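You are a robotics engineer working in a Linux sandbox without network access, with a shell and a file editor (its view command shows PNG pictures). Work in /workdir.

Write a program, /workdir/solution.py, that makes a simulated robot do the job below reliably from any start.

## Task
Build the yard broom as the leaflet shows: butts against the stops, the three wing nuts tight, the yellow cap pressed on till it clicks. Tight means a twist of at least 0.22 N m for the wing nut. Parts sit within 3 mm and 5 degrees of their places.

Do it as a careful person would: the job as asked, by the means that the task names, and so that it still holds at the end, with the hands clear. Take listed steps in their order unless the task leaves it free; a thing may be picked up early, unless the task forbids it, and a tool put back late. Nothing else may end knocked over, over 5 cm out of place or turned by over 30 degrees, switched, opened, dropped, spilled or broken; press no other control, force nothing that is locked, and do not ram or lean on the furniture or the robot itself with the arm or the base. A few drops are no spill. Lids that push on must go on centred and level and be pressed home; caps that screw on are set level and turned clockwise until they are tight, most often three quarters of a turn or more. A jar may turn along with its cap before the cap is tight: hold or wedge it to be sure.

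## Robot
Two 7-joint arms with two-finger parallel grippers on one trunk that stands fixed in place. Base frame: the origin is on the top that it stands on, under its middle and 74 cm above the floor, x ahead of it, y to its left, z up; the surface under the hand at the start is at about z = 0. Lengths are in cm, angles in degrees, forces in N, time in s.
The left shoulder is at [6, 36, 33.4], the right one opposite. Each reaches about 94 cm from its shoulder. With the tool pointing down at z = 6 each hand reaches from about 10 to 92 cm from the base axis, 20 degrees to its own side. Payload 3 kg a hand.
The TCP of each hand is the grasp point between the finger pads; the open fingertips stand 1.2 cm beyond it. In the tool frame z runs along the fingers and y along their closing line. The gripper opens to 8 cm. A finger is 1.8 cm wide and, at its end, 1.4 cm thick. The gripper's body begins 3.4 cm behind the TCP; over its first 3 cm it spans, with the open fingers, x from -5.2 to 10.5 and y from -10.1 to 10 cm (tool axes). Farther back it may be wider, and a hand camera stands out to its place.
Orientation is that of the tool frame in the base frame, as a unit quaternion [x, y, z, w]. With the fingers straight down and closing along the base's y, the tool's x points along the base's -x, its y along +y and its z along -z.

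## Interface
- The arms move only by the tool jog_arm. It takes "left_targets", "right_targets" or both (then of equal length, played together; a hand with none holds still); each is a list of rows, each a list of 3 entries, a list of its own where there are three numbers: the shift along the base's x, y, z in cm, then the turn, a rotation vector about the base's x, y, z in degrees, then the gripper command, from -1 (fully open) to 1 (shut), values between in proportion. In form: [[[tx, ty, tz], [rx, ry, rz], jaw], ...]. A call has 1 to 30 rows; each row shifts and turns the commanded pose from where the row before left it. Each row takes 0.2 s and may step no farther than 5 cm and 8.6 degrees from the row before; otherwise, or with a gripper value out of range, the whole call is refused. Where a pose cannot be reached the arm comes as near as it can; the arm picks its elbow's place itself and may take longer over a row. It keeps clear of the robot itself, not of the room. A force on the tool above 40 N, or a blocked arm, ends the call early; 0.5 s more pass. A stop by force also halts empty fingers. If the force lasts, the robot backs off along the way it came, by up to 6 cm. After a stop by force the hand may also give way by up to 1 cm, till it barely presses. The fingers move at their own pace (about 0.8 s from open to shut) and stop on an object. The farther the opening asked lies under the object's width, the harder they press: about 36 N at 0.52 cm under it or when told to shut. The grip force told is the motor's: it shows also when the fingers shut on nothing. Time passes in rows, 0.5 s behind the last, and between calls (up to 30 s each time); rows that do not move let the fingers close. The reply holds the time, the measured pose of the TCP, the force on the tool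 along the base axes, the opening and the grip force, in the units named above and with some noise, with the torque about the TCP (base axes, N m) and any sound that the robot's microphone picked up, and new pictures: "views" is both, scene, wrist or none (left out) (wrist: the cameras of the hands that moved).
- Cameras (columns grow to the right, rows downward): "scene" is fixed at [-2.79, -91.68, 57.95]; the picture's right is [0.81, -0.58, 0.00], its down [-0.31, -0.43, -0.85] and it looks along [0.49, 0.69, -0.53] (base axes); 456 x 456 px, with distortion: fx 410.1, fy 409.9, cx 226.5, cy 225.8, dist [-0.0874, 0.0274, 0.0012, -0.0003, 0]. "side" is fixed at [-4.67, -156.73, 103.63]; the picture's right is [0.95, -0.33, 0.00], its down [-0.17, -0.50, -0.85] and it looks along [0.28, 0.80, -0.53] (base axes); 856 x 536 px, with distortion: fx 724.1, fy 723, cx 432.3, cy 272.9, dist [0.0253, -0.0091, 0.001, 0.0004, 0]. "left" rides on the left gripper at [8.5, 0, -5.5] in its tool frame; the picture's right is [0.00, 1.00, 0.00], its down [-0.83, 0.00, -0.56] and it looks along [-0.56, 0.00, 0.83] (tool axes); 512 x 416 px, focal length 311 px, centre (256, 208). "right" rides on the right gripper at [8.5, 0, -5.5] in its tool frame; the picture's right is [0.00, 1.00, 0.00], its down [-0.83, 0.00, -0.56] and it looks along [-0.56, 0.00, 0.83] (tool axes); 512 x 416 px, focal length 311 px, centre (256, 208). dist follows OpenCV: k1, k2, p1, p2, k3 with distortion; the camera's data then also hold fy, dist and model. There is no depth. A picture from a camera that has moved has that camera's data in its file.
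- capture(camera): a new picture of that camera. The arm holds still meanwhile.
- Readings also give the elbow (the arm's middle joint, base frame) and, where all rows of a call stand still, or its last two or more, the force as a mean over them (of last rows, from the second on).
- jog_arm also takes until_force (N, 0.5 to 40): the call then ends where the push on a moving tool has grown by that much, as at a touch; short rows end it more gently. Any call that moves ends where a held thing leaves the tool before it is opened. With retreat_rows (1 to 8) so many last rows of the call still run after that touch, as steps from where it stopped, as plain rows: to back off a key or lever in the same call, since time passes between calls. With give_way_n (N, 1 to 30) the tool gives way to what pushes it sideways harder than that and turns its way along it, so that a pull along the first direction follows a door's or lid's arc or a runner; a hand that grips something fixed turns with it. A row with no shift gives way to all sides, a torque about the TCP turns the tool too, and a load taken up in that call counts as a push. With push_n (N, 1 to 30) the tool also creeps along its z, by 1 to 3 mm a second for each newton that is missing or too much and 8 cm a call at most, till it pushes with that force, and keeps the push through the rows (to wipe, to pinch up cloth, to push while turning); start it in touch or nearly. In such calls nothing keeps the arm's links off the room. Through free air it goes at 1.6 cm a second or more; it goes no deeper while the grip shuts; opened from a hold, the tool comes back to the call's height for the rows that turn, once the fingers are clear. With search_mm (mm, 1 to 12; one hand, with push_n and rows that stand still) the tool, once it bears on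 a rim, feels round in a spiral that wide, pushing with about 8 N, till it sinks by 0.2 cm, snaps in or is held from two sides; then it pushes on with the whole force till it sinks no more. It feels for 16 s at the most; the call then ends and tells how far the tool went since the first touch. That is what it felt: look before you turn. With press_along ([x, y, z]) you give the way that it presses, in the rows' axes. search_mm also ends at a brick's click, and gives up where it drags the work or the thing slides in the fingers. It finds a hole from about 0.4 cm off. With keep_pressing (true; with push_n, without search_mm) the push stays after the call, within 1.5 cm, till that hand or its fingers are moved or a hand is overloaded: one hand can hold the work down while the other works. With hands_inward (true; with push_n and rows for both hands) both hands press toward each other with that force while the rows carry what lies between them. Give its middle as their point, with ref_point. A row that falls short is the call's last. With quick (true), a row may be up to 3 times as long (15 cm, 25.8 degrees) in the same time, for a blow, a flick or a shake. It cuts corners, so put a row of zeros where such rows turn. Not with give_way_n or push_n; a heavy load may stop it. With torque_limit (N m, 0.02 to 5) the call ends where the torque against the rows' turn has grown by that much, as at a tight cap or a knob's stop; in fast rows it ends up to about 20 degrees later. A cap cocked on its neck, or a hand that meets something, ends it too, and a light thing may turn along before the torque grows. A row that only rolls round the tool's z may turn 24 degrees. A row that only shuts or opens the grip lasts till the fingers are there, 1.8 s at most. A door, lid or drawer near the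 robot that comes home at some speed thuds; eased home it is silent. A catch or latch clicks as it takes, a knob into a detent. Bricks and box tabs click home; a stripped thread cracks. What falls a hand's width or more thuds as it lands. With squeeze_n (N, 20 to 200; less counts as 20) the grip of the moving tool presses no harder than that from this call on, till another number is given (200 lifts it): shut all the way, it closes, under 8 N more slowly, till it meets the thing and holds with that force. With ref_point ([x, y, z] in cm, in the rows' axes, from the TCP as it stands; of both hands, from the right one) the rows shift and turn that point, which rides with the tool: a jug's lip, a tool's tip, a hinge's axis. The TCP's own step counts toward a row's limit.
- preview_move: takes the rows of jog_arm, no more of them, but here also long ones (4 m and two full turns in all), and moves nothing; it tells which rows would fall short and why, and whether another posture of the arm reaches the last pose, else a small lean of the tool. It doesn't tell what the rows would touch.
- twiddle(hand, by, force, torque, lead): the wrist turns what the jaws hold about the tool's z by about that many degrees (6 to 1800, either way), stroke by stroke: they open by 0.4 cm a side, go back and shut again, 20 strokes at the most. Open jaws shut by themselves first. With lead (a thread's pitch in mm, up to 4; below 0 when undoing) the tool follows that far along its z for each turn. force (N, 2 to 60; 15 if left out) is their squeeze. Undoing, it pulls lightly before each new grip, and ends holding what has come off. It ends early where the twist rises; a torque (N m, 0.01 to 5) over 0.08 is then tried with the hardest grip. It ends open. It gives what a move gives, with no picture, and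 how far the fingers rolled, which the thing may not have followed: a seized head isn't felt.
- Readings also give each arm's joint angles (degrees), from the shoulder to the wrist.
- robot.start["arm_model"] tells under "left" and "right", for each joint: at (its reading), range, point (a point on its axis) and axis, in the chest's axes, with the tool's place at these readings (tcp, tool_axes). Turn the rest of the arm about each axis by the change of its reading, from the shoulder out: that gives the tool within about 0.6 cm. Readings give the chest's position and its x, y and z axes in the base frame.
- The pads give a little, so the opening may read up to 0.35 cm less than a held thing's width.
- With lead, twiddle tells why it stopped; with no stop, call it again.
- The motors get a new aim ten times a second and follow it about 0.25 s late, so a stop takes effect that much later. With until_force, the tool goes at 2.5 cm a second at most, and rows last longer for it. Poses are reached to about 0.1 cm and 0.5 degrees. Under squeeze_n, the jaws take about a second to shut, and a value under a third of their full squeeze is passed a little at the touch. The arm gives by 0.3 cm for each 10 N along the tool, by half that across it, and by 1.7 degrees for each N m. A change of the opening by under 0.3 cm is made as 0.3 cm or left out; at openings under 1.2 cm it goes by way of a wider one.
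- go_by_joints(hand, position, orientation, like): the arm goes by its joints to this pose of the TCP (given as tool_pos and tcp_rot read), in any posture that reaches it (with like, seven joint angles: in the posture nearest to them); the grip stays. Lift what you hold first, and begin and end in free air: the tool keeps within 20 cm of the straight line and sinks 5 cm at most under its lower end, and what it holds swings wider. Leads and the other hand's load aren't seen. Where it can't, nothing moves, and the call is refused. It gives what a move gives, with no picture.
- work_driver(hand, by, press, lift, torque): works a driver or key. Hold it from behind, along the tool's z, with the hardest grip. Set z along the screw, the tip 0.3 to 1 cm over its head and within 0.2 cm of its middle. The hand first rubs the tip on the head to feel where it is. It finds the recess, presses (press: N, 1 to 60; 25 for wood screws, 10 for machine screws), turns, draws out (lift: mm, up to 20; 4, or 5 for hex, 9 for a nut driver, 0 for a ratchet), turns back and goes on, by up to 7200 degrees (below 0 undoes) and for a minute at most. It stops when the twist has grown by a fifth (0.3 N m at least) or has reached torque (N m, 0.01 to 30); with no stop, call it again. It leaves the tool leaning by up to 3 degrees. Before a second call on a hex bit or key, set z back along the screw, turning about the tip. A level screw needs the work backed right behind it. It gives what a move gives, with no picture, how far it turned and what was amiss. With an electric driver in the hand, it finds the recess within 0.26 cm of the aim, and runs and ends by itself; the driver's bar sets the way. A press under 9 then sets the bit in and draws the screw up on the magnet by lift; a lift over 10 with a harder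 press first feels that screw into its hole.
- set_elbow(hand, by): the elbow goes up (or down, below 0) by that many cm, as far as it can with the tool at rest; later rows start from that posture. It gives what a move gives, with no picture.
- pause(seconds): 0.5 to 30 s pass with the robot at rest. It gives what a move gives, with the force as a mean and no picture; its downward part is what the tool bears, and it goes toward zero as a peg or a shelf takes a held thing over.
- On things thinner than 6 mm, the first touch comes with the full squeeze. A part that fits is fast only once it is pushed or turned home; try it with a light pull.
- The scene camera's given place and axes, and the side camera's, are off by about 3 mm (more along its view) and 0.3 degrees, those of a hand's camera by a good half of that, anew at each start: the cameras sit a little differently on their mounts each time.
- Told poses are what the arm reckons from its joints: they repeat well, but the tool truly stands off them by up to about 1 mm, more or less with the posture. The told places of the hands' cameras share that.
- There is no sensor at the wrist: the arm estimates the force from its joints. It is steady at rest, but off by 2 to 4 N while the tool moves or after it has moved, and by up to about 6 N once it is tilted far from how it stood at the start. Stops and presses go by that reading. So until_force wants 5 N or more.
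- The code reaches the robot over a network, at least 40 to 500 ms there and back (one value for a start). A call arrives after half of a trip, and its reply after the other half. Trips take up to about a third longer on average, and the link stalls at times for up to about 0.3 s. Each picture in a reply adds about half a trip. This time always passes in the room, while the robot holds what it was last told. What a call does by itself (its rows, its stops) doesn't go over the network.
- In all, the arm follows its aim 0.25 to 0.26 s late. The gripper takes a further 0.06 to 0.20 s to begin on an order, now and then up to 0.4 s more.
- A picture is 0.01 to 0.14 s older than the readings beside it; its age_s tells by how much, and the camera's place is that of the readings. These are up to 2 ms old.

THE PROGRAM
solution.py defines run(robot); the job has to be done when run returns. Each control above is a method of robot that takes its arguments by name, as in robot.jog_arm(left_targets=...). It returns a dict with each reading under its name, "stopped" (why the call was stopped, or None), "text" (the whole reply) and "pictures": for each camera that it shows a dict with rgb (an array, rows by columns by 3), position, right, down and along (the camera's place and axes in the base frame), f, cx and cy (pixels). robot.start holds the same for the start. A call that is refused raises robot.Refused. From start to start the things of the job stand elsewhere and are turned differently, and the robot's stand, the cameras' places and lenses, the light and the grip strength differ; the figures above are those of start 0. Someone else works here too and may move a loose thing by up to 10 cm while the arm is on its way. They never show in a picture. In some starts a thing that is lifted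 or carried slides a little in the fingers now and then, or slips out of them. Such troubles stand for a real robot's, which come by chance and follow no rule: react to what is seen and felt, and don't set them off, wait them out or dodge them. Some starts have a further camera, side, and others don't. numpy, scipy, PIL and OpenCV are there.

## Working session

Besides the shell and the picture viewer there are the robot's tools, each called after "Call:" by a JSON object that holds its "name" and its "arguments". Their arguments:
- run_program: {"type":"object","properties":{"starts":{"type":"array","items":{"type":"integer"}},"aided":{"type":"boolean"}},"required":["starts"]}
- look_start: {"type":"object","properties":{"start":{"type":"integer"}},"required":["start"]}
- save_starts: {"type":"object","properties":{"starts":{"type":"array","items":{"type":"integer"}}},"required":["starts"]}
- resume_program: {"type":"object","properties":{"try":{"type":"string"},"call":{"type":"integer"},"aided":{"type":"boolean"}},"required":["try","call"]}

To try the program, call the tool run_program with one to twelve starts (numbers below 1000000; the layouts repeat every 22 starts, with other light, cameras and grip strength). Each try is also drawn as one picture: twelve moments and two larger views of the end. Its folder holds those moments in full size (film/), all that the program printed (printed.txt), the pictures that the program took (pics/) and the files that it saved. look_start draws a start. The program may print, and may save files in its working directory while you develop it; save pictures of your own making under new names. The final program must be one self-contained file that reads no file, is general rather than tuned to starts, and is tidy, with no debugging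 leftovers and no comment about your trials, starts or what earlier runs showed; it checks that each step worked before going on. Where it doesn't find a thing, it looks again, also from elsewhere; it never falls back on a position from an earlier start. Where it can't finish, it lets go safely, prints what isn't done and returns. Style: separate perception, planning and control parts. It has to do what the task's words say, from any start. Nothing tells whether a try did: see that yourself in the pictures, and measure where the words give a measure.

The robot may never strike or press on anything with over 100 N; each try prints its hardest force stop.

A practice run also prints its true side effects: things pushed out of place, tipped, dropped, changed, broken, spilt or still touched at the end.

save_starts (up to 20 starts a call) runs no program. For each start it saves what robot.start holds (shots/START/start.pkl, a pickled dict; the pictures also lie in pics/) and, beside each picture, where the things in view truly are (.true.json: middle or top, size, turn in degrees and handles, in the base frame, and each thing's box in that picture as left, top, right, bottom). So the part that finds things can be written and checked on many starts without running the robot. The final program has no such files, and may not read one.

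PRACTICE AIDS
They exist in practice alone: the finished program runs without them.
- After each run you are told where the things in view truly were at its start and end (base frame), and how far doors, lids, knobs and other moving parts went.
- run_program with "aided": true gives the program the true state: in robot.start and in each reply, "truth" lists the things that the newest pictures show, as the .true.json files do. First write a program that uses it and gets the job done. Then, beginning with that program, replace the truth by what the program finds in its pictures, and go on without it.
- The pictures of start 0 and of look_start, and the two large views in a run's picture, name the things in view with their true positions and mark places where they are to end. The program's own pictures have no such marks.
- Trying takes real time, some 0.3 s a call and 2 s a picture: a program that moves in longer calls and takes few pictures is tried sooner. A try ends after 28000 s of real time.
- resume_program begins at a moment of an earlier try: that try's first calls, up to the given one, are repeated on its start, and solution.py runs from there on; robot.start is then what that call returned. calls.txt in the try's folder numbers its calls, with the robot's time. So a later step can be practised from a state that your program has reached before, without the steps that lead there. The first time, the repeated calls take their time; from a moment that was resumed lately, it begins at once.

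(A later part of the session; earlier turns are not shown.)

Call:
{"name": "run_program", "arguments": {"starts": [34,35,36,37,38,39,40,41,42,43,44,45]}}

```text
start 34: the program ran to its end; ended at 2161 s after 1505 calls; force stops 1, the hardest at 40 N; side effects: none; picture: runs/040_start34/film.png
truly, at the start (base frame, cm): grooved broom shell middle [31.5, 6.5, 2.4], turned -19.0 degrees; broom bundle middle [19.4, -45.0, 1.2], turned -96.0 degrees; broom bundle middle [26.4, -42.3, 1.2], turned -90.0 degrees; broom bundle middle [31.6, -41.0, 1.2], turned -90.0 degrees; broom bundle middle [36.4, -41.0, 1.2], turned -90.0 degrees; broom bundle middle [41.3, -38.0, 1.2], turned -90.0 degrees; broom bundle middle [46.0, -41.0, 1.2], turned -90.0 degrees; broom bundle middle [50.8, -41.0, 1.2], turned -90.0 degrees; broom bundle middle [59.6, -35.7, 1.2], turned -90.0 degrees; broom handle middle [28.0, -11.6, 1.2], turned -175.0 degrees; clamp bar middle [55.9, 4.5, 2.2], turned 0.0 degrees; broom head cover middle [33.8, 35.4, 1.1], turned 94.0 degrees; washer middle [50.3, 11.0, 1.8], turned 90.0 degrees; washer middle [50.3, 6.0, 1.8], turned 90.0 degrees; hanging cap middle [30.7, -19.2, 2.2], turned 81.0 degrees; wing nut middle [45.3, -4.3, 0.7], turned 101.0 degrees
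truly, at the end (base frame, cm): grooved broom shell middle [36.1, 3.0, 2.4], turned 64.0 degrees; broom bundle middle [31.7, -15.1, 1.5], turned 163.0 degrees; broom bundle middle [34.6, -15.8, 1.5], turned 164.0 degrees; broom bundle middle [37.3, -16.8, 1.5], turned 162.0 degrees; broom bundle middle [25.1, -11.1, 2.7], turned -35.0 degrees; broom bundle middle [18.3, -10.2, 1.5], turned -60.0 degrees; broom bundle middle [26.7, -12.3, 1.5], turned 169.0 degrees; broom bundle middle [21.9, -9.7, 1.5], turned -33.0 degrees; broom bundle middle [29.0, -14.1, 1.5], turned 162.0 degrees; broom handle middle [51.5, -44.4, 1.2], turned 5.0 degrees; handle grip middle [48.5, -14.3, 1.5], turned 120.0 degrees; clamp bar middle [34.3, -0.5, 2.6], turned 64.0 degrees; broom head cover middle [33.8, 35.4, 1.1], turned 94.0 degrees; washer middle [50.3, 11.3, 1.8], turned 90.0 degrees; washer middle [50.3, 6.3, 1.8], turned 90.0 degrees; hanging cap middle [40.0, -20.2, 1.2], turned -71.0 degrees
FAILED  2837, in guarded
    try: job.work(**kw); print('done' if not job.undone() else 'paused')
         ~~~~~~~~^^^^^^
  File "solution.py", line 2738, in work
    raise Trouble(str(trouble))
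<run_path>.Trouble: the fingers met something over the bundle

['3 bundle to fit', '1 handle to fit', '1 cover to fit', '3 washer to fit', '3 wing nut to fit', '1 grip to fit', '1 cap to fit', 'butts to bring to the stops', 'wing nuts to tighten']

start 35: the program ran to its end; ended at 2118 s after 1375 calls; force stops 0; side effects: none; picture: runs/040_start35/film.png
truly, at the start (base frame, cm): grooved broom shell middle [24.4, 34.8, 2.4], turned 174.0 degrees; broom bundle middle [16.8, -7.8, 1.2], turned -90.0 degrees; broom bundle middle [25.8, -5.1, 1.2], turned -91.0 degrees; broom bundle middle [31.2, -12.7, 1.2], turned -90.0 degrees; broom bundle middle [36.4, -11.0, 1.2], turned -90.0 degrees; broom bundle middle [41.2, -11.0, 1.2], turned -90.0 degrees; broom bundle middle [46.0, -11.0, 1.2], turned -90.0 degrees; broom bundle middle [50.8, -11.0, 1.2], turned -90.0 degrees; broom bundle middle [60.5, -7.3, 1.2], turned -90.0 degrees; broom handle middle [35.1, 16.6, 1.2], turned -177.0 degrees; handle grip middle [37.0, 36.1, 5.5], turned 148.0 degrees; clamp bar middle [57.7, 37.2, 2.2], turned 9.0 degrees; broom head cover middle [51.0, 64.7, 1.1], turned 68.0 degrees; washer middle [50.4, 47.7, 1.8], turned 99.0 degrees; washer middle [51.2, 42.8, 1.8], turned 99.0 degrees; washer middle [51.9, 37.9, 1.8], turned 99.0 degrees
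truly, at the end (base frame, cm): grooved broom shell middle [42.4, 14.6, 2.4], turned 85.0 degrees; broom bundle middle [39.6, -3.2, 1.5], turned -27.0 degrees; broom bundle middle [31.1, -1.8, 1.5], turned -31.0 degrees; broom bundle middle [33.9, -2.5, 1.5], turned -33.0 degrees; broom bundle middle [48.2, -3.5, 1.5], turned 3.0 degrees; broom bundle middle [36.7, -2.9, 1.5], turned -37.0 degrees; broom bundle middle [45.4, -3.4, 1.5], turned -4.0 degrees; broom bundle middle [51.2, -3.3, 1.5], turned 110.0 degrees; broom bundle middle [42.4, -3.4, 1.5], turned -13.0 degrees; broom handle middle [44.0, 32.2, 1.7], turned 3.0 degrees; handle grip middle [70.3, 58.0, 1.5], turned 105.0 degrees; clamp bar middle [42.2, 10.7, 2.5], turned 85.0 degrees; broom head cover middle [42.5, 14.6, 3.8], turned 85.0 degrees; washer middle [42.8, 18.8, 3.4], turned -156.0 degrees; washer middle [52.7, 9.8, 3.4], turned 175.0 degrees; washer middle [31.5, 11.6, 3.3], turned 175.0 degrees
FAILED 2837, in guarded
    try: job.work(**kw); print('done' if not job.undone() else 'paused')
         ~~~~~~~~^^^^^^
  File "solution.py", line 2738, in work
    raise Trouble(str(trouble))
<run_path>.Trouble: the rows must be a list of 1 to 30 entries

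['1 grip to fit', '1 cap to fit', 'wing nuts to tighten']

start 36: the program ran to its end; ended at 1540 s after 865 calls; force stops 0; side effects: none; picture: runs/040_start36/film.png
truly, at the start (base frame, cm): grooved broom shell middle [33.2, 33.5, 2.4], turned -86.0 degrees; broom bundle middle [12.9, -1.3, 1.2], turned -91.0 degrees; broom bundle middle [22.4, -6.4, 1.2], turned -95.0 degrees; broom bundle middle [30.9, -15.8, 1.2], turned -93.0 degrees; broom bundle middle [36.4, -11.0, 1.2], turned -90.0 degrees; broom bundle middle [41.2, -11.0, 1.2], turned -90.0 degrees; broom bundle middle [46.0, -11.0, 1.2], turned -90.0 degrees; broom bundle middle [50.8, -11.0, 1.2], turned -90.0 degrees; broom bundle middle [61.4, -8.3, 1.2], turned -87.0 degrees; broom handle middle [38.1, 17.8, 1.2], turned -179.0 degrees; handle grip middle [45.8, 12.3, 5.5], turned -97.0 degrees; clamp bar middle [55.9, 34.5, 2.2], turned 0.0 degrees; broom head cover middle [53.9, 64.6, 1.1], turned 40.0 degrees; washer middle [50.3, 46.0, 1.8], turned 90.0 degrees; washer middle [50.3, 41.0, 1.8], turned 90.0 degrees; washer middle [50.3, 36.0, 1.8], turned 90.0 degrees
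truly, at the end (base frame, cm): grooved broom shell middle [37.1, 16.2, 2.4], turned 78.0 degrees; broom bundle middle [43.0, -9.6, 1.5], turned -89.0 degrees; broom bundle middle [23.7, 1.6, 1.5], turned -157.0 degrees; broom bundle middle [26.5, 0.7, 1.5], turned -175.0 degrees; broom bundle middle [32.1, -0.9, 1.5], turned -139.0 degrees; broom bundle middle [29.3, -0.2, 1.5], turned -157.0 degrees; broom bundle middle [32.4, -11.3, 1.2], turned -12.0 degrees; broom bundle middle [40.6, -2.4, 1.5], turned -120.0 degrees; broom bundle middle [36.8, -4.9, 1.5], turned -80.0 degrees; broom handle middle [55.9, 2.6, 1.2], turned -179.0 degrees; handle grip middle [70.3, 51.3, 1.5], turned -75.0 degrees; clamp bar middle [36.2, 12.4, 2.6], turned 77.0 degrees; broom head cover middle [53.9, 64.6, 1.1], turned 40.0 degrees; washer middle [50.3, 46.0, 1.8], turned 90.0 degrees; washer middle [50.3, 41.0, 1.8], turned 90.0 degrees; washer middle [50.3, 36.0, 1.8], turned 90.0 degrees
FAILED n.py", line 2837, in guarded
    try: job.work(**kw); print('done' if not job.undone() else 'paused')
         ~~~~~~~~^^^^^^
  File "solution.py", line 2738, in work
    raise Trouble(str(trouble))
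<run_path>.Trouble: the bundle is not where it was

['1 bundle to fit', '1 handle to fit', '1 cover to fit', '3 washer to fit', '3 wing nut to fit', '1 grip to fit', '1 cap to fit', 'butts to bring to the stops', 'wing nuts to tighten']

start 37: the program ran to its end; ended at 2623 s after 1889 calls; force stops 0; side effects: none; picture: runs/040_start37/film.png
truly, at the start (base frame, cm): grooved broom shell middle [24.9, 13.5, 2.4], turned -75.0 degrees; broom bundle middle [17.8, -33.5, 1.2], turned -81.0 degrees; broom bundle middle [26.2, -30.7, 1.2], turned -92.0 degrees; broom bundle middle [31.6, -31.0, 1.2], turned -90.0 degrees; broom bundle middle [36.4, -31.0, 1.2], turned -90.0 degrees; broom bundle middle [41.5, -29.2, 1.2], turned -90.0 degrees; broom bundle middle [46.0, -31.0, 1.2], turned -90.0 degrees; broom bundle middle [50.8, -31.0, 1.2], turned -90.0 degrees; broom bundle middle [58.9, -27.3, 1.2], turned -87.0 degrees; broom handle middle [29.6, -2.3, 1.2], turned 176.0 degrees; handle grip middle [44.9, -7.7, 5.5], turned -89.0 degrees; clamp bar middle [58.4, 14.8, 2.2], turned -3.0 degrees; broom head cover middle [49.5, 48.7, 1.1], turned 63.0 degrees; washer middle [53.3, 26.5, 1.8], turned 87.0 degrees; washer middle [53.1, 21.5, 1.8], turned 87.0 degrees; washer middle [52.9, 16.6, 1.8], turned 87.0 degrees
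truly, at the end (base frame, cm): grooved broom shell middle [32.0, 6.1, 2.4], turned 72.0 degrees; broom bundle middle [27.7, -11.2, 1.5], turned -17.0 degrees; broom bundle middle [19.5, -8.2, 1.5], turned 163.0 degrees; broom bundle middle [16.7, -7.1, 1.5], turned 152.0 degrees; broom bundle middle [22.1, -9.4, 1.5], turned 171.0 degrees; broom bundle middle [24.9, -10.4, 1.5], turned 179.0 degrees; broom bundle middle [33.3, -12.9, 1.5], turned -163.0 degrees; broom bundle middle [30.5, -12.2, 1.5], turned -166.0 degrees; broom bundle middle [36.3, -13.7, 1.5], turned -163.0 degrees; broom handle middle [37.7, 22.9, 1.7], turned 158.0 degrees; handle grip middle [40.6, 31.5, 1.6], turned 161.0 degrees; clamp bar middle [30.8, 2.5, 2.5], turned 72.0 degrees; broom head cover middle [32.1, 6.1, 3.8], turned 72.0 degrees; washer middle [40.9, -0.9, 3.4], turned 162.0 degrees; hanging cap middle [43.1, 38.7, 1.7], turned 160.0 degrees; wing nut middle [33.3, 10.1, 4.5], turned -25.0 degrees
FAILED olution.py", line 2837, in guarded
    try: job.work(**kw); print('done' if not job.undone() else 'paused')
         ~~~~~~~~^^^^^^
  File "solution.py", line 2738, in work
    raise Trouble(str(trouble))
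<run_path>.Trouble: the cap does not go home

['a cap to bring home']

start 38: the program ran to its end; ended at 2173 s after 1404 calls; force stops 0; side effects: none; picture: runs/040_start38/film.png
truly, at the start (base frame, cm): grooved broom shell middle [32.3, 43.1, 2.4], turned -54.0 degrees; broom bundle middle [12.1, 0.2, 1.2], turned -86.0 degrees; broom bundle middle [21.7, -1.7, 1.2], turned -87.0 degrees; broom bundle middle [29.6, -1.5, 1.2], turned -84.0 degrees; broom bundle middle [36.4, -1.0, 1.2], turned -90.0 degrees; broom bundle middle [41.2, -1.0, 1.2], turned -90.0 degrees; broom bundle middle [46.0, -1.0, 1.2], turned -90.0 degrees; broom bundle middle [50.8, -1.0, 1.2], turned -90.0 degrees; broom bundle middle [59.3, 4.7, 1.2], turned -85.0 degrees; broom handle middle [39.0, 25.8, 1.2], turned 178.0 degrees; handle grip middle [34.3, 20.2, 5.5], turned -121.0 degrees; clamp bar middle [55.9, 44.5, 2.2], turned 0.0 degrees; broom head cover middle [55.2, 77.0, 1.1], turned -109.0 degrees; washer middle [50.3, 56.0, 1.8], turned 90.0 degrees; washer middle [50.3, 51.0, 1.8], turned 90.0 degrees; washer middle [50.3, 46.0, 1.8], turned 90.0 degrees
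truly, at the end (base frame, cm): grooved broom shell middle [41.0, 26.4, 2.4], turned 81.0 degrees; broom bundle middle [48.2, 7.7, 1.5], turned -1.0 degrees; broom bundle middle [28.3, 11.0, 1.5], turned -75.0 degrees; broom bundle middle [39.5, 8.5, 1.5], turned -74.0 degrees; broom bundle middle [36.8, 9.0, 1.5], turned -80.0 degrees; broom bundle middle [42.4, 8.1, 1.5], turned -67.0 degrees; broom bundle middle [45.3, 7.7, 1.5], turned -57.0 degrees; broom bundle middle [31.1, 10.2, 1.5], turned -77.0 degrees; broom bundle middle [33.9, 9.4, 1.5], turned -79.0 degrees; broom handle middle [43.7, 43.9, 1.7], turned 57.0 degrees; handle grip middle [31.8, 63.9, 1.5], turned 135.0 degrees; clamp bar middle [40.4, 22.6, 2.5], turned 81.0 degrees; broom head cover middle [41.0, 26.4, 3.8], turned 80.0 degrees; washer middle [41.7, 30.6, 3.4], turned -149.0 degrees; washer middle [50.8, 20.8, 3.4], turned -39.0 degrees; washer middle [29.9, 24.4, 3.4], turned 170.0 degrees
FAILED 2837, in guarded
    try: job.work(**kw); print('done' if not job.undone() else 'paused')
         ~~~~~~~~^^^^^^
  File "solution.py", line 2738, in work
    raise Trouble(str(trouble))
<run_path>.Trouble: the rows must be a list of 1 to 30 entries

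['1 grip to fit', '1 cap to fit', 'wing nuts to tighten']

start 39: the program ran to its end; ended at 1504 s after 850 calls; force stops 0; side effects: none; picture: runs/040_start39/film.png
truly, at the start (base frame, cm): grooved broom shell middle [35.6, 53.7, 2.4], turned -173.0 degrees; broom bundle middle [13.6, -7.1, 1.2], turned -81.0 degrees; broom bundle middle [25.5, -3.2, 1.2], turned -92.0 degrees; broom bundle middle [31.6, -11.0, 1.2], turned -90.0 degrees; broom bundle middle [36.4, -11.0, 1.2], turned -90.0 degrees; broom bundle middle [41.2, -9.6, 1.2], turned -90.0 degrees; broom bundle middle [46.1, -12.3, 1.2], turned -89.0 degrees; broom bundle middle [50.8, -11.0, 1.2], turned -90.0 degrees; broom bundle middle [58.2, -10.1, 1.2], turned -92.0 degrees; broom handle middle [40.2, 18.0, 1.2], turned -178.0 degrees; handle grip middle [32.6, 24.9, 5.5], turned 19.0 degrees; clamp bar middle [58.4, 37.0, 2.2], turned 9.0 degrees; broom head cover middle [61.7, 66.5, 1.1], turned 29.0 degrees; washer middle [51.1, 47.6, 1.8], turned 99.0 degrees; washer middle [51.9, 42.6, 1.8], turned 99.0 degrees; washer middle [52.6, 37.7, 1.8], turned 99.0 degrees
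truly, at the end (base frame, cm): grooved broom shell middle [44.4, 16.7, 2.4], turned 103.0 degrees; broom bundle middle [50.1, -1.7, 1.5], turned -8.0 degrees; broom bundle middle [46.2, -9.6, 1.2], turned -79.0 degrees; broom bundle middle [41.3, -2.4, 4.0], turned -78.0 degrees; broom bundle middle [38.3, -2.3, 1.5], turned -150.0 degrees; broom bundle middle [55.4, 1.3, 1.5], turned 6.0 degrees; broom bundle middle [41.2, -2.0, 1.5], turned 6.0 degrees; broom bundle middle [53.4, -1.2, 1.5], turned -5.0 degrees; broom bundle middle [58.0, 2.3, 1.5], turned -141.0 degrees; broom handle middle [17.9, 5.3, 1.2], turned 92.0 degrees; handle grip middle [51.7, 54.4, 1.5], turned -75.0 degrees; clamp bar middle [45.4, 12.8, 2.6], turned -77.0 degrees; broom head cover middle [61.7, 66.5, 1.1], turned 29.0 degrees; washer middle [51.9, 42.6, 1.8], turned 99.0 degrees; washer middle [52.6, 37.7, 1.8], turned 99.0 degrees; hanging cap middle [23.1, 24.1, 1.4], turned 82.0 degrees
FAILED ution.py", line 2837, in guarded
    try: job.work(**kw); print('done' if not job.undone() else 'paused')
         ~~~~~~~~^^^^^^
  File "solution.py", line 2738, in work
    raise Trouble(str(trouble))
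<run_path>.Trouble: the bundle cannot be moved

['3 bundle to fit', '1 handle to fit', '1 cover to fit', '3 washer to fit', '3 wing nut to fit', '1 grip to fit', '1 cap to fit', 'butts to bring to the stops', 'wing nuts to tighten']

start 40: the program ran to its end; ended at 1524 s after 867 calls; force stops 0; side effects: none; picture: runs/040_start40/film.png
truly, at the start (base frame, cm): grooved broom shell middle [27.5, 39.9, 2.4], turned -107.0 degrees; broom bundle middle [11.8, 7.4, 1.2], turned -75.0 degrees; broom bundle middle [21.8, -0.5, 1.2], turned -90.0 degrees; broom bundle middle [30.9, 0.4, 1.2], turned -93.0 degrees; broom bundle middle [36.5, 0.2, 1.2], turned -90.0 degrees; broom bundle middle [41.2, -1.0, 1.2], turned -90.0 degrees; broom bundle middle [46.0, -1.0, 1.2], turned -90.0 degrees; broom bundle middle [50.8, -1.0, 1.2], turned -90.0 degrees; broom bundle middle [60.4, 1.9, 1.2], turned -87.0 degrees; broom handle middle [38.5, 26.5, 1.2], turned -180.0 degrees; handle grip middle [24.0, 20.9, 5.5], turned 96.0 degrees; clamp bar middle [52.0, 45.8, 2.2], turned 1.0 degrees; broom head cover middle [54.7, 72.7, 1.1], turned -88.0 degrees; washer middle [46.2, 57.2, 1.8], turned 91.0 degrees; washer middle [46.3, 52.2, 1.8], turned 91.0 degrees; washer middle [46.4, 47.2, 1.8], turned 91.0 degrees
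truly, at the end (base frame, cm): grooved broom shell middle [38.6, 15.0, 2.4], turned 86.0 degrees; broom bundle middle [47.8, -2.7, 1.5], turned -146.0 degrees; broom bundle middle [27.6, -1.8, 1.5], turned -68.0 degrees; broom bundle middle [33.3, -2.5, 1.5], turned -40.0 degrees; broom bundle middle [44.9, -2.9, 1.5], turned -118.0 degrees; broom bundle middle [39.1, -2.9, 1.5], turned 178.0 degrees; broom bundle middle [36.2, -2.8, 1.5], turned -70.0 degrees; broom bundle middle [30.4, -2.2, 1.5], turned -48.0 degrees; broom bundle middle [42.0, -3.0, 1.5], turned -120.0 degrees; broom handle middle [39.7, 32.6, 1.4], turned -94.0 degrees; handle grip middle [29.1, 66.7, 1.5], turned -45.0 degrees; clamp bar middle [38.4, 11.1, 2.6], turned 87.0 degrees; broom head cover middle [38.6, 15.0, 3.9], turned 87.0 degrees; washer middle [38.9, 19.2, 3.6], turned -33.0 degrees; washer middle [48.9, 10.5, 3.4], turned -33.0 degrees; washer middle [27.8, 11.8, 3.4], turned -35.0 degrees
FAILED py", line 2837, in guarded
    try: job.work(**kw); print('done' if not job.undone() else 'paused')
         ~~~~~~~~^^^^^^
  File "solution.py", line 2738, in work
    raise Trouble(str(trouble))
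<run_path>.Trouble: the wing nut is not where it was

['1 wing nut to fit', '1 grip to fit', '1 cap to fit', 'wing nuts to tighten']

start 41: the program ran to its end; ended at 1287 s after 735 calls; force stops 0; side effects: none; picture: runs/040_start41/film.png
truly, at the start (base frame, cm): grooved broom shell middle [31.0, 40.8, 2.4], turned -103.0 degrees; broom bundle middle [13.9, -10.5, 1.2], turned -72.0 degrees; broom bundle middle [25.5, -9.9, 1.2], turned -89.0 degrees; broom bundle middle [31.6, -11.7, 1.2], turned -91.0 degrees; broom bundle middle [36.4, -11.0, 1.2], turned -90.0 degrees; broom bundle middle [41.0, -13.2, 1.2], turned -90.0 degrees; broom bundle middle [46.0, -11.0, 1.2], turned -90.0 degrees; broom bundle middle [50.8, -11.0, 1.2], turned -90.0 degrees; broom bundle middle [60.5, -7.8, 1.2], turned -93.0 degrees; broom handle middle [28.0, 19.5, 1.2], turned -170.0 degrees; handle grip middle [11.2, 11.7, 5.5], turned 39.0 degrees; clamp bar middle [55.9, 34.5, 2.2], turned 0.0 degrees; broom head cover middle [50.1, 64.4, 1.1], turned 179.0 degrees; washer middle [50.3, 46.0, 1.8], turned 90.0 degrees; washer middle [50.3, 41.0, 1.8], turned 90.0 degrees; washer middle [50.3, 36.0, 1.8], turned 90.0 degrees
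truly, at the end (base frame, cm): grooved broom shell middle [39.0, 14.9, 2.4], turned 94.0 degrees; broom bundle middle [50.0, -1.7, 1.5], turned -163.0 degrees; broom bundle middle [44.3, -2.6, 1.5], turned -174.0 degrees; broom bundle middle [29.8, -2.9, 1.5], turned -172.0 degrees; broom bundle middle [32.7, -3.0, 1.5], turned -174.0 degrees; broom bundle middle [39.3, -13.5, 1.3], turned -160.0 degrees; broom bundle middle [35.9, -3.1, 1.5], turned -26.0 degrees; broom bundle middle [41.4, -3.3, 1.5], turned -165.0 degrees; broom bundle middle [47.2, -2.2, 1.5], turned -165.0 degrees; broom handle middle [28.3, 28.5, 1.2], turned -78.0 degrees; handle grip middle [17.6, -0.2, 1.5], turned -165.0 degrees; clamp bar middle [39.1, 11.0, 2.6], turned -87.0 degrees; broom head cover middle [50.1, 64.4, 1.1], turned 179.0 degrees; washer middle [50.3, 46.0, 1.8], turned 90.0 degrees; washer middle [50.3, 41.0, 1.8], turned 90.0 degrees; washer middle [50.3, 36.0, 1.8], turned 90.0 degrees
FAILED ution.py", line 2837, in guarded
    try: job.work(**kw); print('done' if not job.undone() else 'paused')
         ~~~~~~~~^^^^^^
  File "solution.py", line 2738, in work
    raise Trouble(str(trouble))
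<run_path>.Trouble: the bundle cannot be moved

['2 bundle to fit', '1 handle to fit', '1 cover to fit', '3 washer to fit', '3 wing nut to fit', '1 grip to fit', '1 cap to fit', 'butts to bring to the stops', 'wing nuts to tighten']

start 42: the program ran to its end; ended at 2018 s after 1124 calls; force stops 1, the hardest at 40 N; side effects: none; picture: runs/040_start42/film.png
truly, at the start (base frame, cm): grooved broom shell middle [33.2, 44.7, 2.4], turned -154.0 degrees; broom bundle middle [16.0, -0.2, 1.2], turned -84.0 degrees; broom bundle middle [24.5, -3.1, 1.2], turned -90.0 degrees; broom bundle middle [31.0, -1.9, 1.2], turned -87.0 degrees; broom bundle middle [36.4, -1.0, 1.2], turned -90.0 degrees; broom bundle middle [41.2, -1.0, 1.2], turned -90.0 degrees; broom bundle middle [46.0, -1.0, 1.2], turned -90.0 degrees; broom bundle middle [50.8, -1.0, 1.2], turned -90.0 degrees; broom bundle middle [58.1, 1.9, 1.2], turned -84.0 degrees; broom handle middle [37.6, 26.9, 1.2], turned -176.0 degrees; handle grip middle [58.5, 23.3, 5.5], turned -97.0 degrees; clamp bar middle [55.0, 46.1, 2.2], turned -2.0 degrees; broom head cover middle [46.8, 75.9, 1.1], turned 162.0 degrees; washer middle [49.8, 57.8, 1.8], turned 88.0 degrees; washer middle [49.6, 52.8, 1.8], turned 88.0 degrees; washer middle [49.5, 47.8, 1.8], turned 88.0 degrees
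truly, at the end (base frame, cm): grooved broom shell middle [41.1, 18.9, 2.4], turned 92.0 degrees; broom bundle middle [52.0, 2.2, 1.5], turned 9.0 degrees; broom bundle middle [49.1, 1.7, 1.5], turned -2.0 degrees; broom bundle middle [31.6, 1.3, 1.5], turned -33.0 degrees; broom bundle middle [34.5, 1.1, 1.5], turned -32.0 degrees; broom bundle middle [37.5, 1.0, 1.5], turned -30.0 degrees; broom bundle middle [43.3, 1.1, 1.5], turned -16.0 degrees; broom bundle middle [40.4, 1.0, 1.5], turned -24.0 degrees; broom bundle middle [46.2, 1.4, 1.5], turned -7.0 degrees; broom handle middle [40.1, 36.5, 1.7], turned 5.0 degrees; handle grip middle [39.5, 45.6, 1.6], turned 4.0 degrees; clamp bar middle [41.3, 15.0, 2.5], turned -88.0 degrees; broom head cover middle [41.2, 18.9, 3.8], turned 92.0 degrees; washer middle [40.9, 23.1, 3.4], turned -30.0 degrees; washer middle [51.9, 15.4, 3.4], turned -28.0 degrees; washer middle [30.6, 14.6, 3.4], turned -29.0 degrees
FAILED ne 2837, in guarded
    try: job.work(**kw); print('done' if not job.undone() else 'paused')
         ~~~~~~~~^^^^^^
  File "solution.py", line 2738, in work
    raise Trouble(str(trouble))
<run_path>.Trouble: the right arm was held up: out of reach

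['1 cap to fit']

start 43: the program ran to its end; ended at 1502 s after 790 calls; force stops 0; side effects: none; picture: runs/040_start43/film.png
truly, at the start (base frame, cm): grooved broom shell middle [37.8, 54.3, 2.4], turned 9.0 degrees; broom bundle middle [20.7, -8.4, 1.2], turned -89.0 degrees; broom bundle middle [13.7, -3.5, 1.2], turned -96.0 degrees; broom bundle middle [29.7, -15.3, 1.2], turned -85.0 degrees; broom bundle middle [36.4, -11.0, 1.2], turned -90.0 degrees; broom bundle middle [41.2, -11.0, 1.2], turned -90.0 degrees; broom bundle middle [46.0, -11.0, 1.2], turned -90.0 degrees; broom bundle middle [50.8, -11.0, 1.2], turned -90.0 degrees; broom bundle middle [58.7, -4.2, 1.2], turned -88.0 degrees; broom handle middle [38.5, 16.5, 1.2], turned -180.0 degrees; handle grip middle [27.9, 33.1, 5.5], turned -175.0 degrees; clamp bar middle [57.5, 36.0, 2.2], turned -5.0 degrees; broom head cover middle [59.6, 66.5, 1.1], turned 4.0 degrees; washer middle [53.0, 47.9, 1.8], turned 85.0 degrees; washer middle [52.5, 43.0, 1.8], turned 85.0 degrees; washer middle [52.1, 38.0, 1.8], turned 85.0 degrees
truly, at the end (base frame, cm): grooved broom shell middle [41.5, 14.8, 2.4], turned 90.0 degrees; broom bundle middle [45.8, -3.0, 1.5], turned -171.0 degrees; broom bundle middle [51.4, -2.5, 1.5], turned -165.0 degrees; broom bundle middle [48.6, -2.8, 1.5], turned -168.0 degrees; broom bundle middle [31.2, -2.3, 1.5], turned -23.0 degrees; broom bundle middle [35.7, -10.2, 1.3], turned -175.0 degrees; broom bundle middle [39.0, -12.0, 1.2], turned -93.0 degrees; broom bundle middle [32.5, -12.7, 1.2], turned -7.0 degrees; broom bundle middle [43.1, -3.1, 1.5], turned -1.0 degrees; broom handle middle [30.5, 71.5, 1.2], turned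 -165.0 degrees; handle grip middle [71.8, 58.9, 1.5], turned -74.0 degrees; clamp bar middle [41.4, 10.8, 2.6], turned -90.0 degrees; broom head cover middle [59.6, 66.5, 1.1], turned 4.0 degrees; washer middle [53.0, 47.9, 1.8], turned 85.0 degrees; washer middle [52.5, 43.0, 1.8], turned 85.0 degrees; washer middle [52.1, 38.0, 1.8], turned 85.0 degrees
FAILED  2837, in guarded
    try: job.work(**kw); print('done' if not job.undone() else 'paused')
         ~~~~~~~~^^^^^^
  File "solution.py", line 2738, in work
    raise Trouble(str(trouble))
<run_path>.Trouble: the fingers met something over the bundle

['3 bundle to fit', '1 handle to fit', '1 cover to fit', '3 washer to fit', '3 wing nut to fit', '1 grip to fit', '1 cap to fit', 'butts to bring to the stops', 'wing nuts to tighten']

start 44: the program ran to its end; ended at 3461 s after 1814 calls; force stops 0; side effects: none; picture: runs/040_start44/film.png
truly, at the start (base frame, cm): grooved broom shell middle [31.6, 7.3, 2.4], turned 165.0 degrees; broom bundle middle [18.4, -41.5, 1.2], turned -89.0 degrees; broom bundle middle [25.6, -41.7, 1.2], turned -86.0 degrees; broom bundle middle [31.6, -39.5, 1.2], turned -90.0 degrees; broom bundle middle [36.2, -40.4, 1.2], turned -90.0 degrees; broom bundle middle [41.2, -41.0, 1.2], turned -90.0 degrees; broom bundle middle [46.0, -41.0, 1.2], turned -90.0 degrees; broom bundle middle [50.8, -41.0, 1.2], turned -90.0 degrees; broom bundle middle [56.5, -34.4, 1.2], turned -90.0 degrees; broom handle middle [38.5, -13.5, 1.2], turned -180.0 degrees; handle grip middle [45.6, -19.1, 5.5], turned -115.0 degrees; clamp bar middle [57.2, 4.3, 2.2], turned 3.0 degrees; broom head cover middle [64.5, 36.5, 1.1], turned 19.0 degrees; hanging cap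 middle [10.6, -12.5, 1.4], turned -172.0 degrees; wing nut middle [44.9, 17.1, 0.7], turned -97.0 degrees; wing nut middle [52.1, -3.5, 1.8], turned 3.0 degrees
truly, at the end (base frame, cm): grooved broom shell middle [33.3, 4.7, 2.4], turned -85.0 degrees; broom bundle middle [21.8, 20.8, 1.5], turned 41.0 degrees; broom bundle middle [24.6, 21.5, 1.5], turned 43.0 degrees; broom bundle middle [27.5, 21.9, 1.5], turned 40.0 degrees; broom bundle middle [30.3, 22.3, 1.5], turned 34.0 degrees; broom bundle middle [33.3, 22.6, 1.5], turned 21.0 degrees; broom bundle middle [36.2, 22.8, 1.5], turned 9.0 degrees; broom bundle middle [42.0, 22.8, 1.5], turned -44.0 degrees; broom bundle middle [39.1, 22.8, 1.5], turned 1.0 degrees; broom handle middle [35.5, -12.8, 1.7], turned 6.0 degrees; handle grip middle [36.6, -21.8, 1.6], turned 7.0 degrees; broom head cover middle [33.2, 4.6, 3.8], turned -85.0 degrees; washer middle [33.6, 0.5, 3.4], turned -9.0 degrees; washer middle [43.5, 9.6, 3.4], turned 96.0 degrees; hanging cap middle [37.6, -29.5, 1.7], turned -169.0 degrees; wing nut middle [22.4, 7.6, 4.4], turned 127.0 degrees
FAILED olution.py", line 2837, in guarded
    try: job.work(**kw); print('done' if not job.undone() else 'paused')
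         ~~~~~~~~^^^^^^
  File "solution.py", line 2738, in work
    raise Trouble(str(trouble))
<run_path>.Trouble: the cap does not go home

['a cap to bring home']

start 45: the program ran to its end; ended at 2069 s after 1443 calls; force stops 0; side effects: none; picture: runs/040_start45/film.png
truly, at the start (base frame, cm): grooved broom shell middle [31.4, 47.2, 2.4], turned 159.0 degrees; broom bundle middle [12.4, -1.6, 1.2], turned -107.0 degrees; broom bundle middle [24.5, -5.4, 1.2], turned -91.0 degrees; broom bundle middle [31.6, -1.0, 1.2], turned -90.0 degrees; broom bundle middle [36.4, -1.0, 1.2], turned -90.0 degrees; broom bundle middle [41.2, -1.0, 1.2], turned -90.0 degrees; broom bundle middle [46.0, -1.0, 1.2], turned -90.0 degrees; broom bundle middle [50.8, -1.0, 1.2], turned -90.0 degrees; broom bundle middle [60.0, -0.6, 1.2], turned -94.0 degrees; broom handle middle [37.0, 28.1, 1.2], turned 179.0 degrees; handle grip middle [16.5, 24.4, 5.5], turned -122.0 degrees; clamp bar middle [53.9, 45.4, 2.2], turned -1.0 degrees; broom head cover middle [55.0, 74.4, 1.1], turned -68.0 degrees; washer middle [48.6, 57.0, 1.8], turned 89.0 degrees; washer middle [48.5, 52.0, 1.8], turned 89.0 degrees; washer middle [48.4, 47.0, 1.8], turned 89.0 degrees
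truly, at the end (base frame, cm): grooved broom shell middle [40.0, 23.7, 2.4], turned 86.0 degrees; broom bundle middle [49.2, 6.0, 1.5], turned 41.0 degrees; broom bundle middle [43.1, 5.7, 1.5], turned -7.0 degrees; broom bundle middle [28.8, 6.9, 1.5], turned -32.0 degrees; broom bundle middle [31.6, 6.7, 1.5], turned -34.0 degrees; broom bundle middle [46.1, 5.8, 1.5], turned 4.0 degrees; broom bundle middle [34.6, 6.2, 1.5], turned -36.0 degrees; broom bundle middle [37.4, 6.0, 1.5], turned -32.0 degrees; broom bundle middle [40.2, 5.8, 1.5], turned -19.0 degrees; broom handle middle [41.1, 41.3, 1.7], turned 4.0 degrees; handle grip middle [23.9, 70.2, 1.5], turned 150.0 degrees; clamp bar middle [39.8, 19.8, 2.5], turned -94.0 degrees; broom head cover middle [40.0, 23.6, 3.8], turned 86.0 degrees; washer middle [50.3, 19.0, 3.4], turned -35.0 degrees; washer middle [40.3, 27.8, 3.4], turned -138.0 degrees; washer middle [29.2, 20.4, 3.3], turned -34.0 degrees
FAILED 2837, in guarded
    try: job.work(**kw); print('done' if not job.undone() else 'paused')
         ~~~~~~~~^^^^^^
  File "solution.py", line 2738, in work
    raise Trouble(str(trouble))
<run_path>.Trouble: the rows must be a list of 1 to 30 entries

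['1 grip to fit', '1 cap to fit', 'wing nuts to tighten']
```

```bash
cd /workdir; for s in 34 35 36 37 38 39 40 41 42 43 44 45; do echo -n "$s: "; grep -n "^TROUBLE" runs/040_start$s/log.txt | sed 's/TROUBLE //; s/the //g' | cut -c1-48 | awk -F: '{k=$2; if (!(k in c)) {o[++n]=k; f[k]=$1}; c[k]++} END {for(i=1;i<=n;i++) printf "%s:%s x%d; ", f[o[i]], o[i], c[o[i]]; print ""}'; done; grep -A14 -m1 "rows must be" runs/040_start35/log.txt | grep -v '\^\^\|~~' | cut -c1-140
```

```text
34: 316:right hand has no clear way x1; 497:bundle is not where it was x3; 532:bundle does not lie as it did x3; 871:clamp bar does not go on its studs x1; 971:handle is not where it was x1; 1010:a bundle does not lie in its groove x2; 1606:fingers met something over bundle x3; 
35: 696:wing nut does not lie as it did x2; 754:cover is not where it was x1; 995:fingers met something over wing nut x1; 1265:rows must be a list of 1 to 30 entries x10; 
36: 247:shell slipped out of fingers x2; 600:a bundle does not lie in its groove x2; 696:handle slipped out of fingers x1; 879:bundle is not where it was x4; 925:bundle does not lie as it did x1; 1020:fingers met something over bundle x3; 
37: 1144:handle is not where it was x1; 1515:cap does not go home x11; 
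38: 753:wing nut does not lie as it did x6; 1343:rows must be a list of 1 to 30 entries x10; 
39: 327:bundle slipped out of fingers x1; 550:right hand has no clear way x1; 593:a bundle does not lie in its groove x2; 708:fingers missed bundle x2; 751:bundle is not where it was x1; 1102:bundle cannot be moved x4; 
40: 314:right hand has no clear way x2; 943:wing nut does not lie as it did x6; 1229:fingers missed wing nut x1; 1307:wing nut is not where it was x4; 
41: 188:handle is not where it was x2; 415:bundle slipped out of fingers x1; 683:a bundle does not lie in its groove x1; 873:fingers missed bundle x1; 916:bundle is not where it was x2; 1014:bundle cannot be moved x5; 
42: 207:handle is not where it was x1; 697:wing nut does not lie as it did x7; 1012:cover is not where it was x2; 1469:grip does not go home x1; 1610:right hand has no clear way x1; 1643:right arm was held up x8; 
43: 207:wing nut does not lie as it did x1; 612:handle is not where it was x1; 652:a bundle does not lie in its groove x1; 773:bundle is not where it was x2; 937:fingers met something over bundle x6; 
44: 1084:wing nut does not lie as it did x1; 1143:fingers missed wing nut x1; 1582:cap does not go home x11; 
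45: 252:shell does not lie as it did x1; 482:left hand has no clear way x1; 975:wing nut does not lie as it did x1; 1225:rows must be a list of 1 to 30 entries x9; 1761:right hand has no clear way x1; 
TROUBLE the rows must be a list of 1 to 30 entries
Traceback (most recent call last):
  File "solution.py", line 2733, in work
    self.advance()
  File "solution.py", line 2699, in advance
    return self.tighten()
  File "solution.py", line 2576, in tighten
    turned = max([self.turn_tight(self.other(fork), nut, twist) for nut in nuts])
  File "solution.py", line 2551, in turn_tight
    if hand.stroke(7, torque_limit=twist):
  File "solution.py", line 1968, in stroke
```

```bash
cd /workdir; for s in 34 37 41 44 45; do echo -n "$s: "; ls -l --time-style=+%H:%M runs/040_start$s/ck_*.pkl | awk '{print $6, $7}' | sed 's/runs.*ck_//; s/.pkl//' | sort | awk '{printf "%s=%s ", $2, $1}'; grep "^END" runs/040_start$s/log.txt | sed 's/.*cpu/cpu/'; done; nproc; uptime; ls runs/040_start44 | grep -v "^v\|^ck_\|^sv"
```

```text
34: p1=03:03 p2=03:05 p3=03:06 p4=03:11 p5=03:12 p6=03:13 p7=03:14 p8=03:17 p9=03:19 p10=03:21 p11=03:22 p12=03:26 fail=03:50 cpu 256
37: p1=03:03 p2=03:06 p3=03:10 p4=03:11 p5=03:12 p6=03:12 p7=03:13 p8=03:14 p9=03:15 p10=03:16 p11=03:17 p12=03:18 p13=03:20 p14=03:21 p15=03:22 p16=03:23 p17=03:24 p19=03:31 p21=03:39 p23=03:50 p24=04:03 p25=04:09 p26=04:25 fail=06:30 cpu 100
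41: p1=03:02 p2=03:06 p3=03:08 p4=03:09 p5=03:10 p6=03:10 p7=03:12 p8=03:12 p9=03:13 p10=03:14 p11=03:15 p12=03:17 fail=03:27 cpu 114
44: p1=03:03 p2=03:07 p3=03:08 p4=03:09 p5=03:10 p6=03:11 p7=03:12 p8=03:15 p9=03:18 p10=03:20 p11=03:21 p12=03:23 p13=03:24 p14=03:25 p15=03:26 p16=03:28 p17=03:28 p19=03:36 p21=03:46 p23=04:00 p24=04:18 p25=04:26 p26=04:46 fail=07:17 cpu 131
45: p1=03:03 p2=03:07 p3=03:08 p4=03:09 p5=03:09 p6=03:10 p7=03:10 p8=03:11 p9=03:12 p10=03:14 p11=03:14 p12=03:16 p13=03:17 p14=03:18 p15=03:19 p16=03:20 p17=03:21 p19=03:31 p21=03:40 p23=03:51 fail=04:32 cpu 142
2
 07:20:55 up  4:45,  0 users,  load average: 0.20, 0.09, 0.03
calls.txt
ck.txt
film
film.png
log.txt
pics
printed.txt
shop.pkl
solution.py
```

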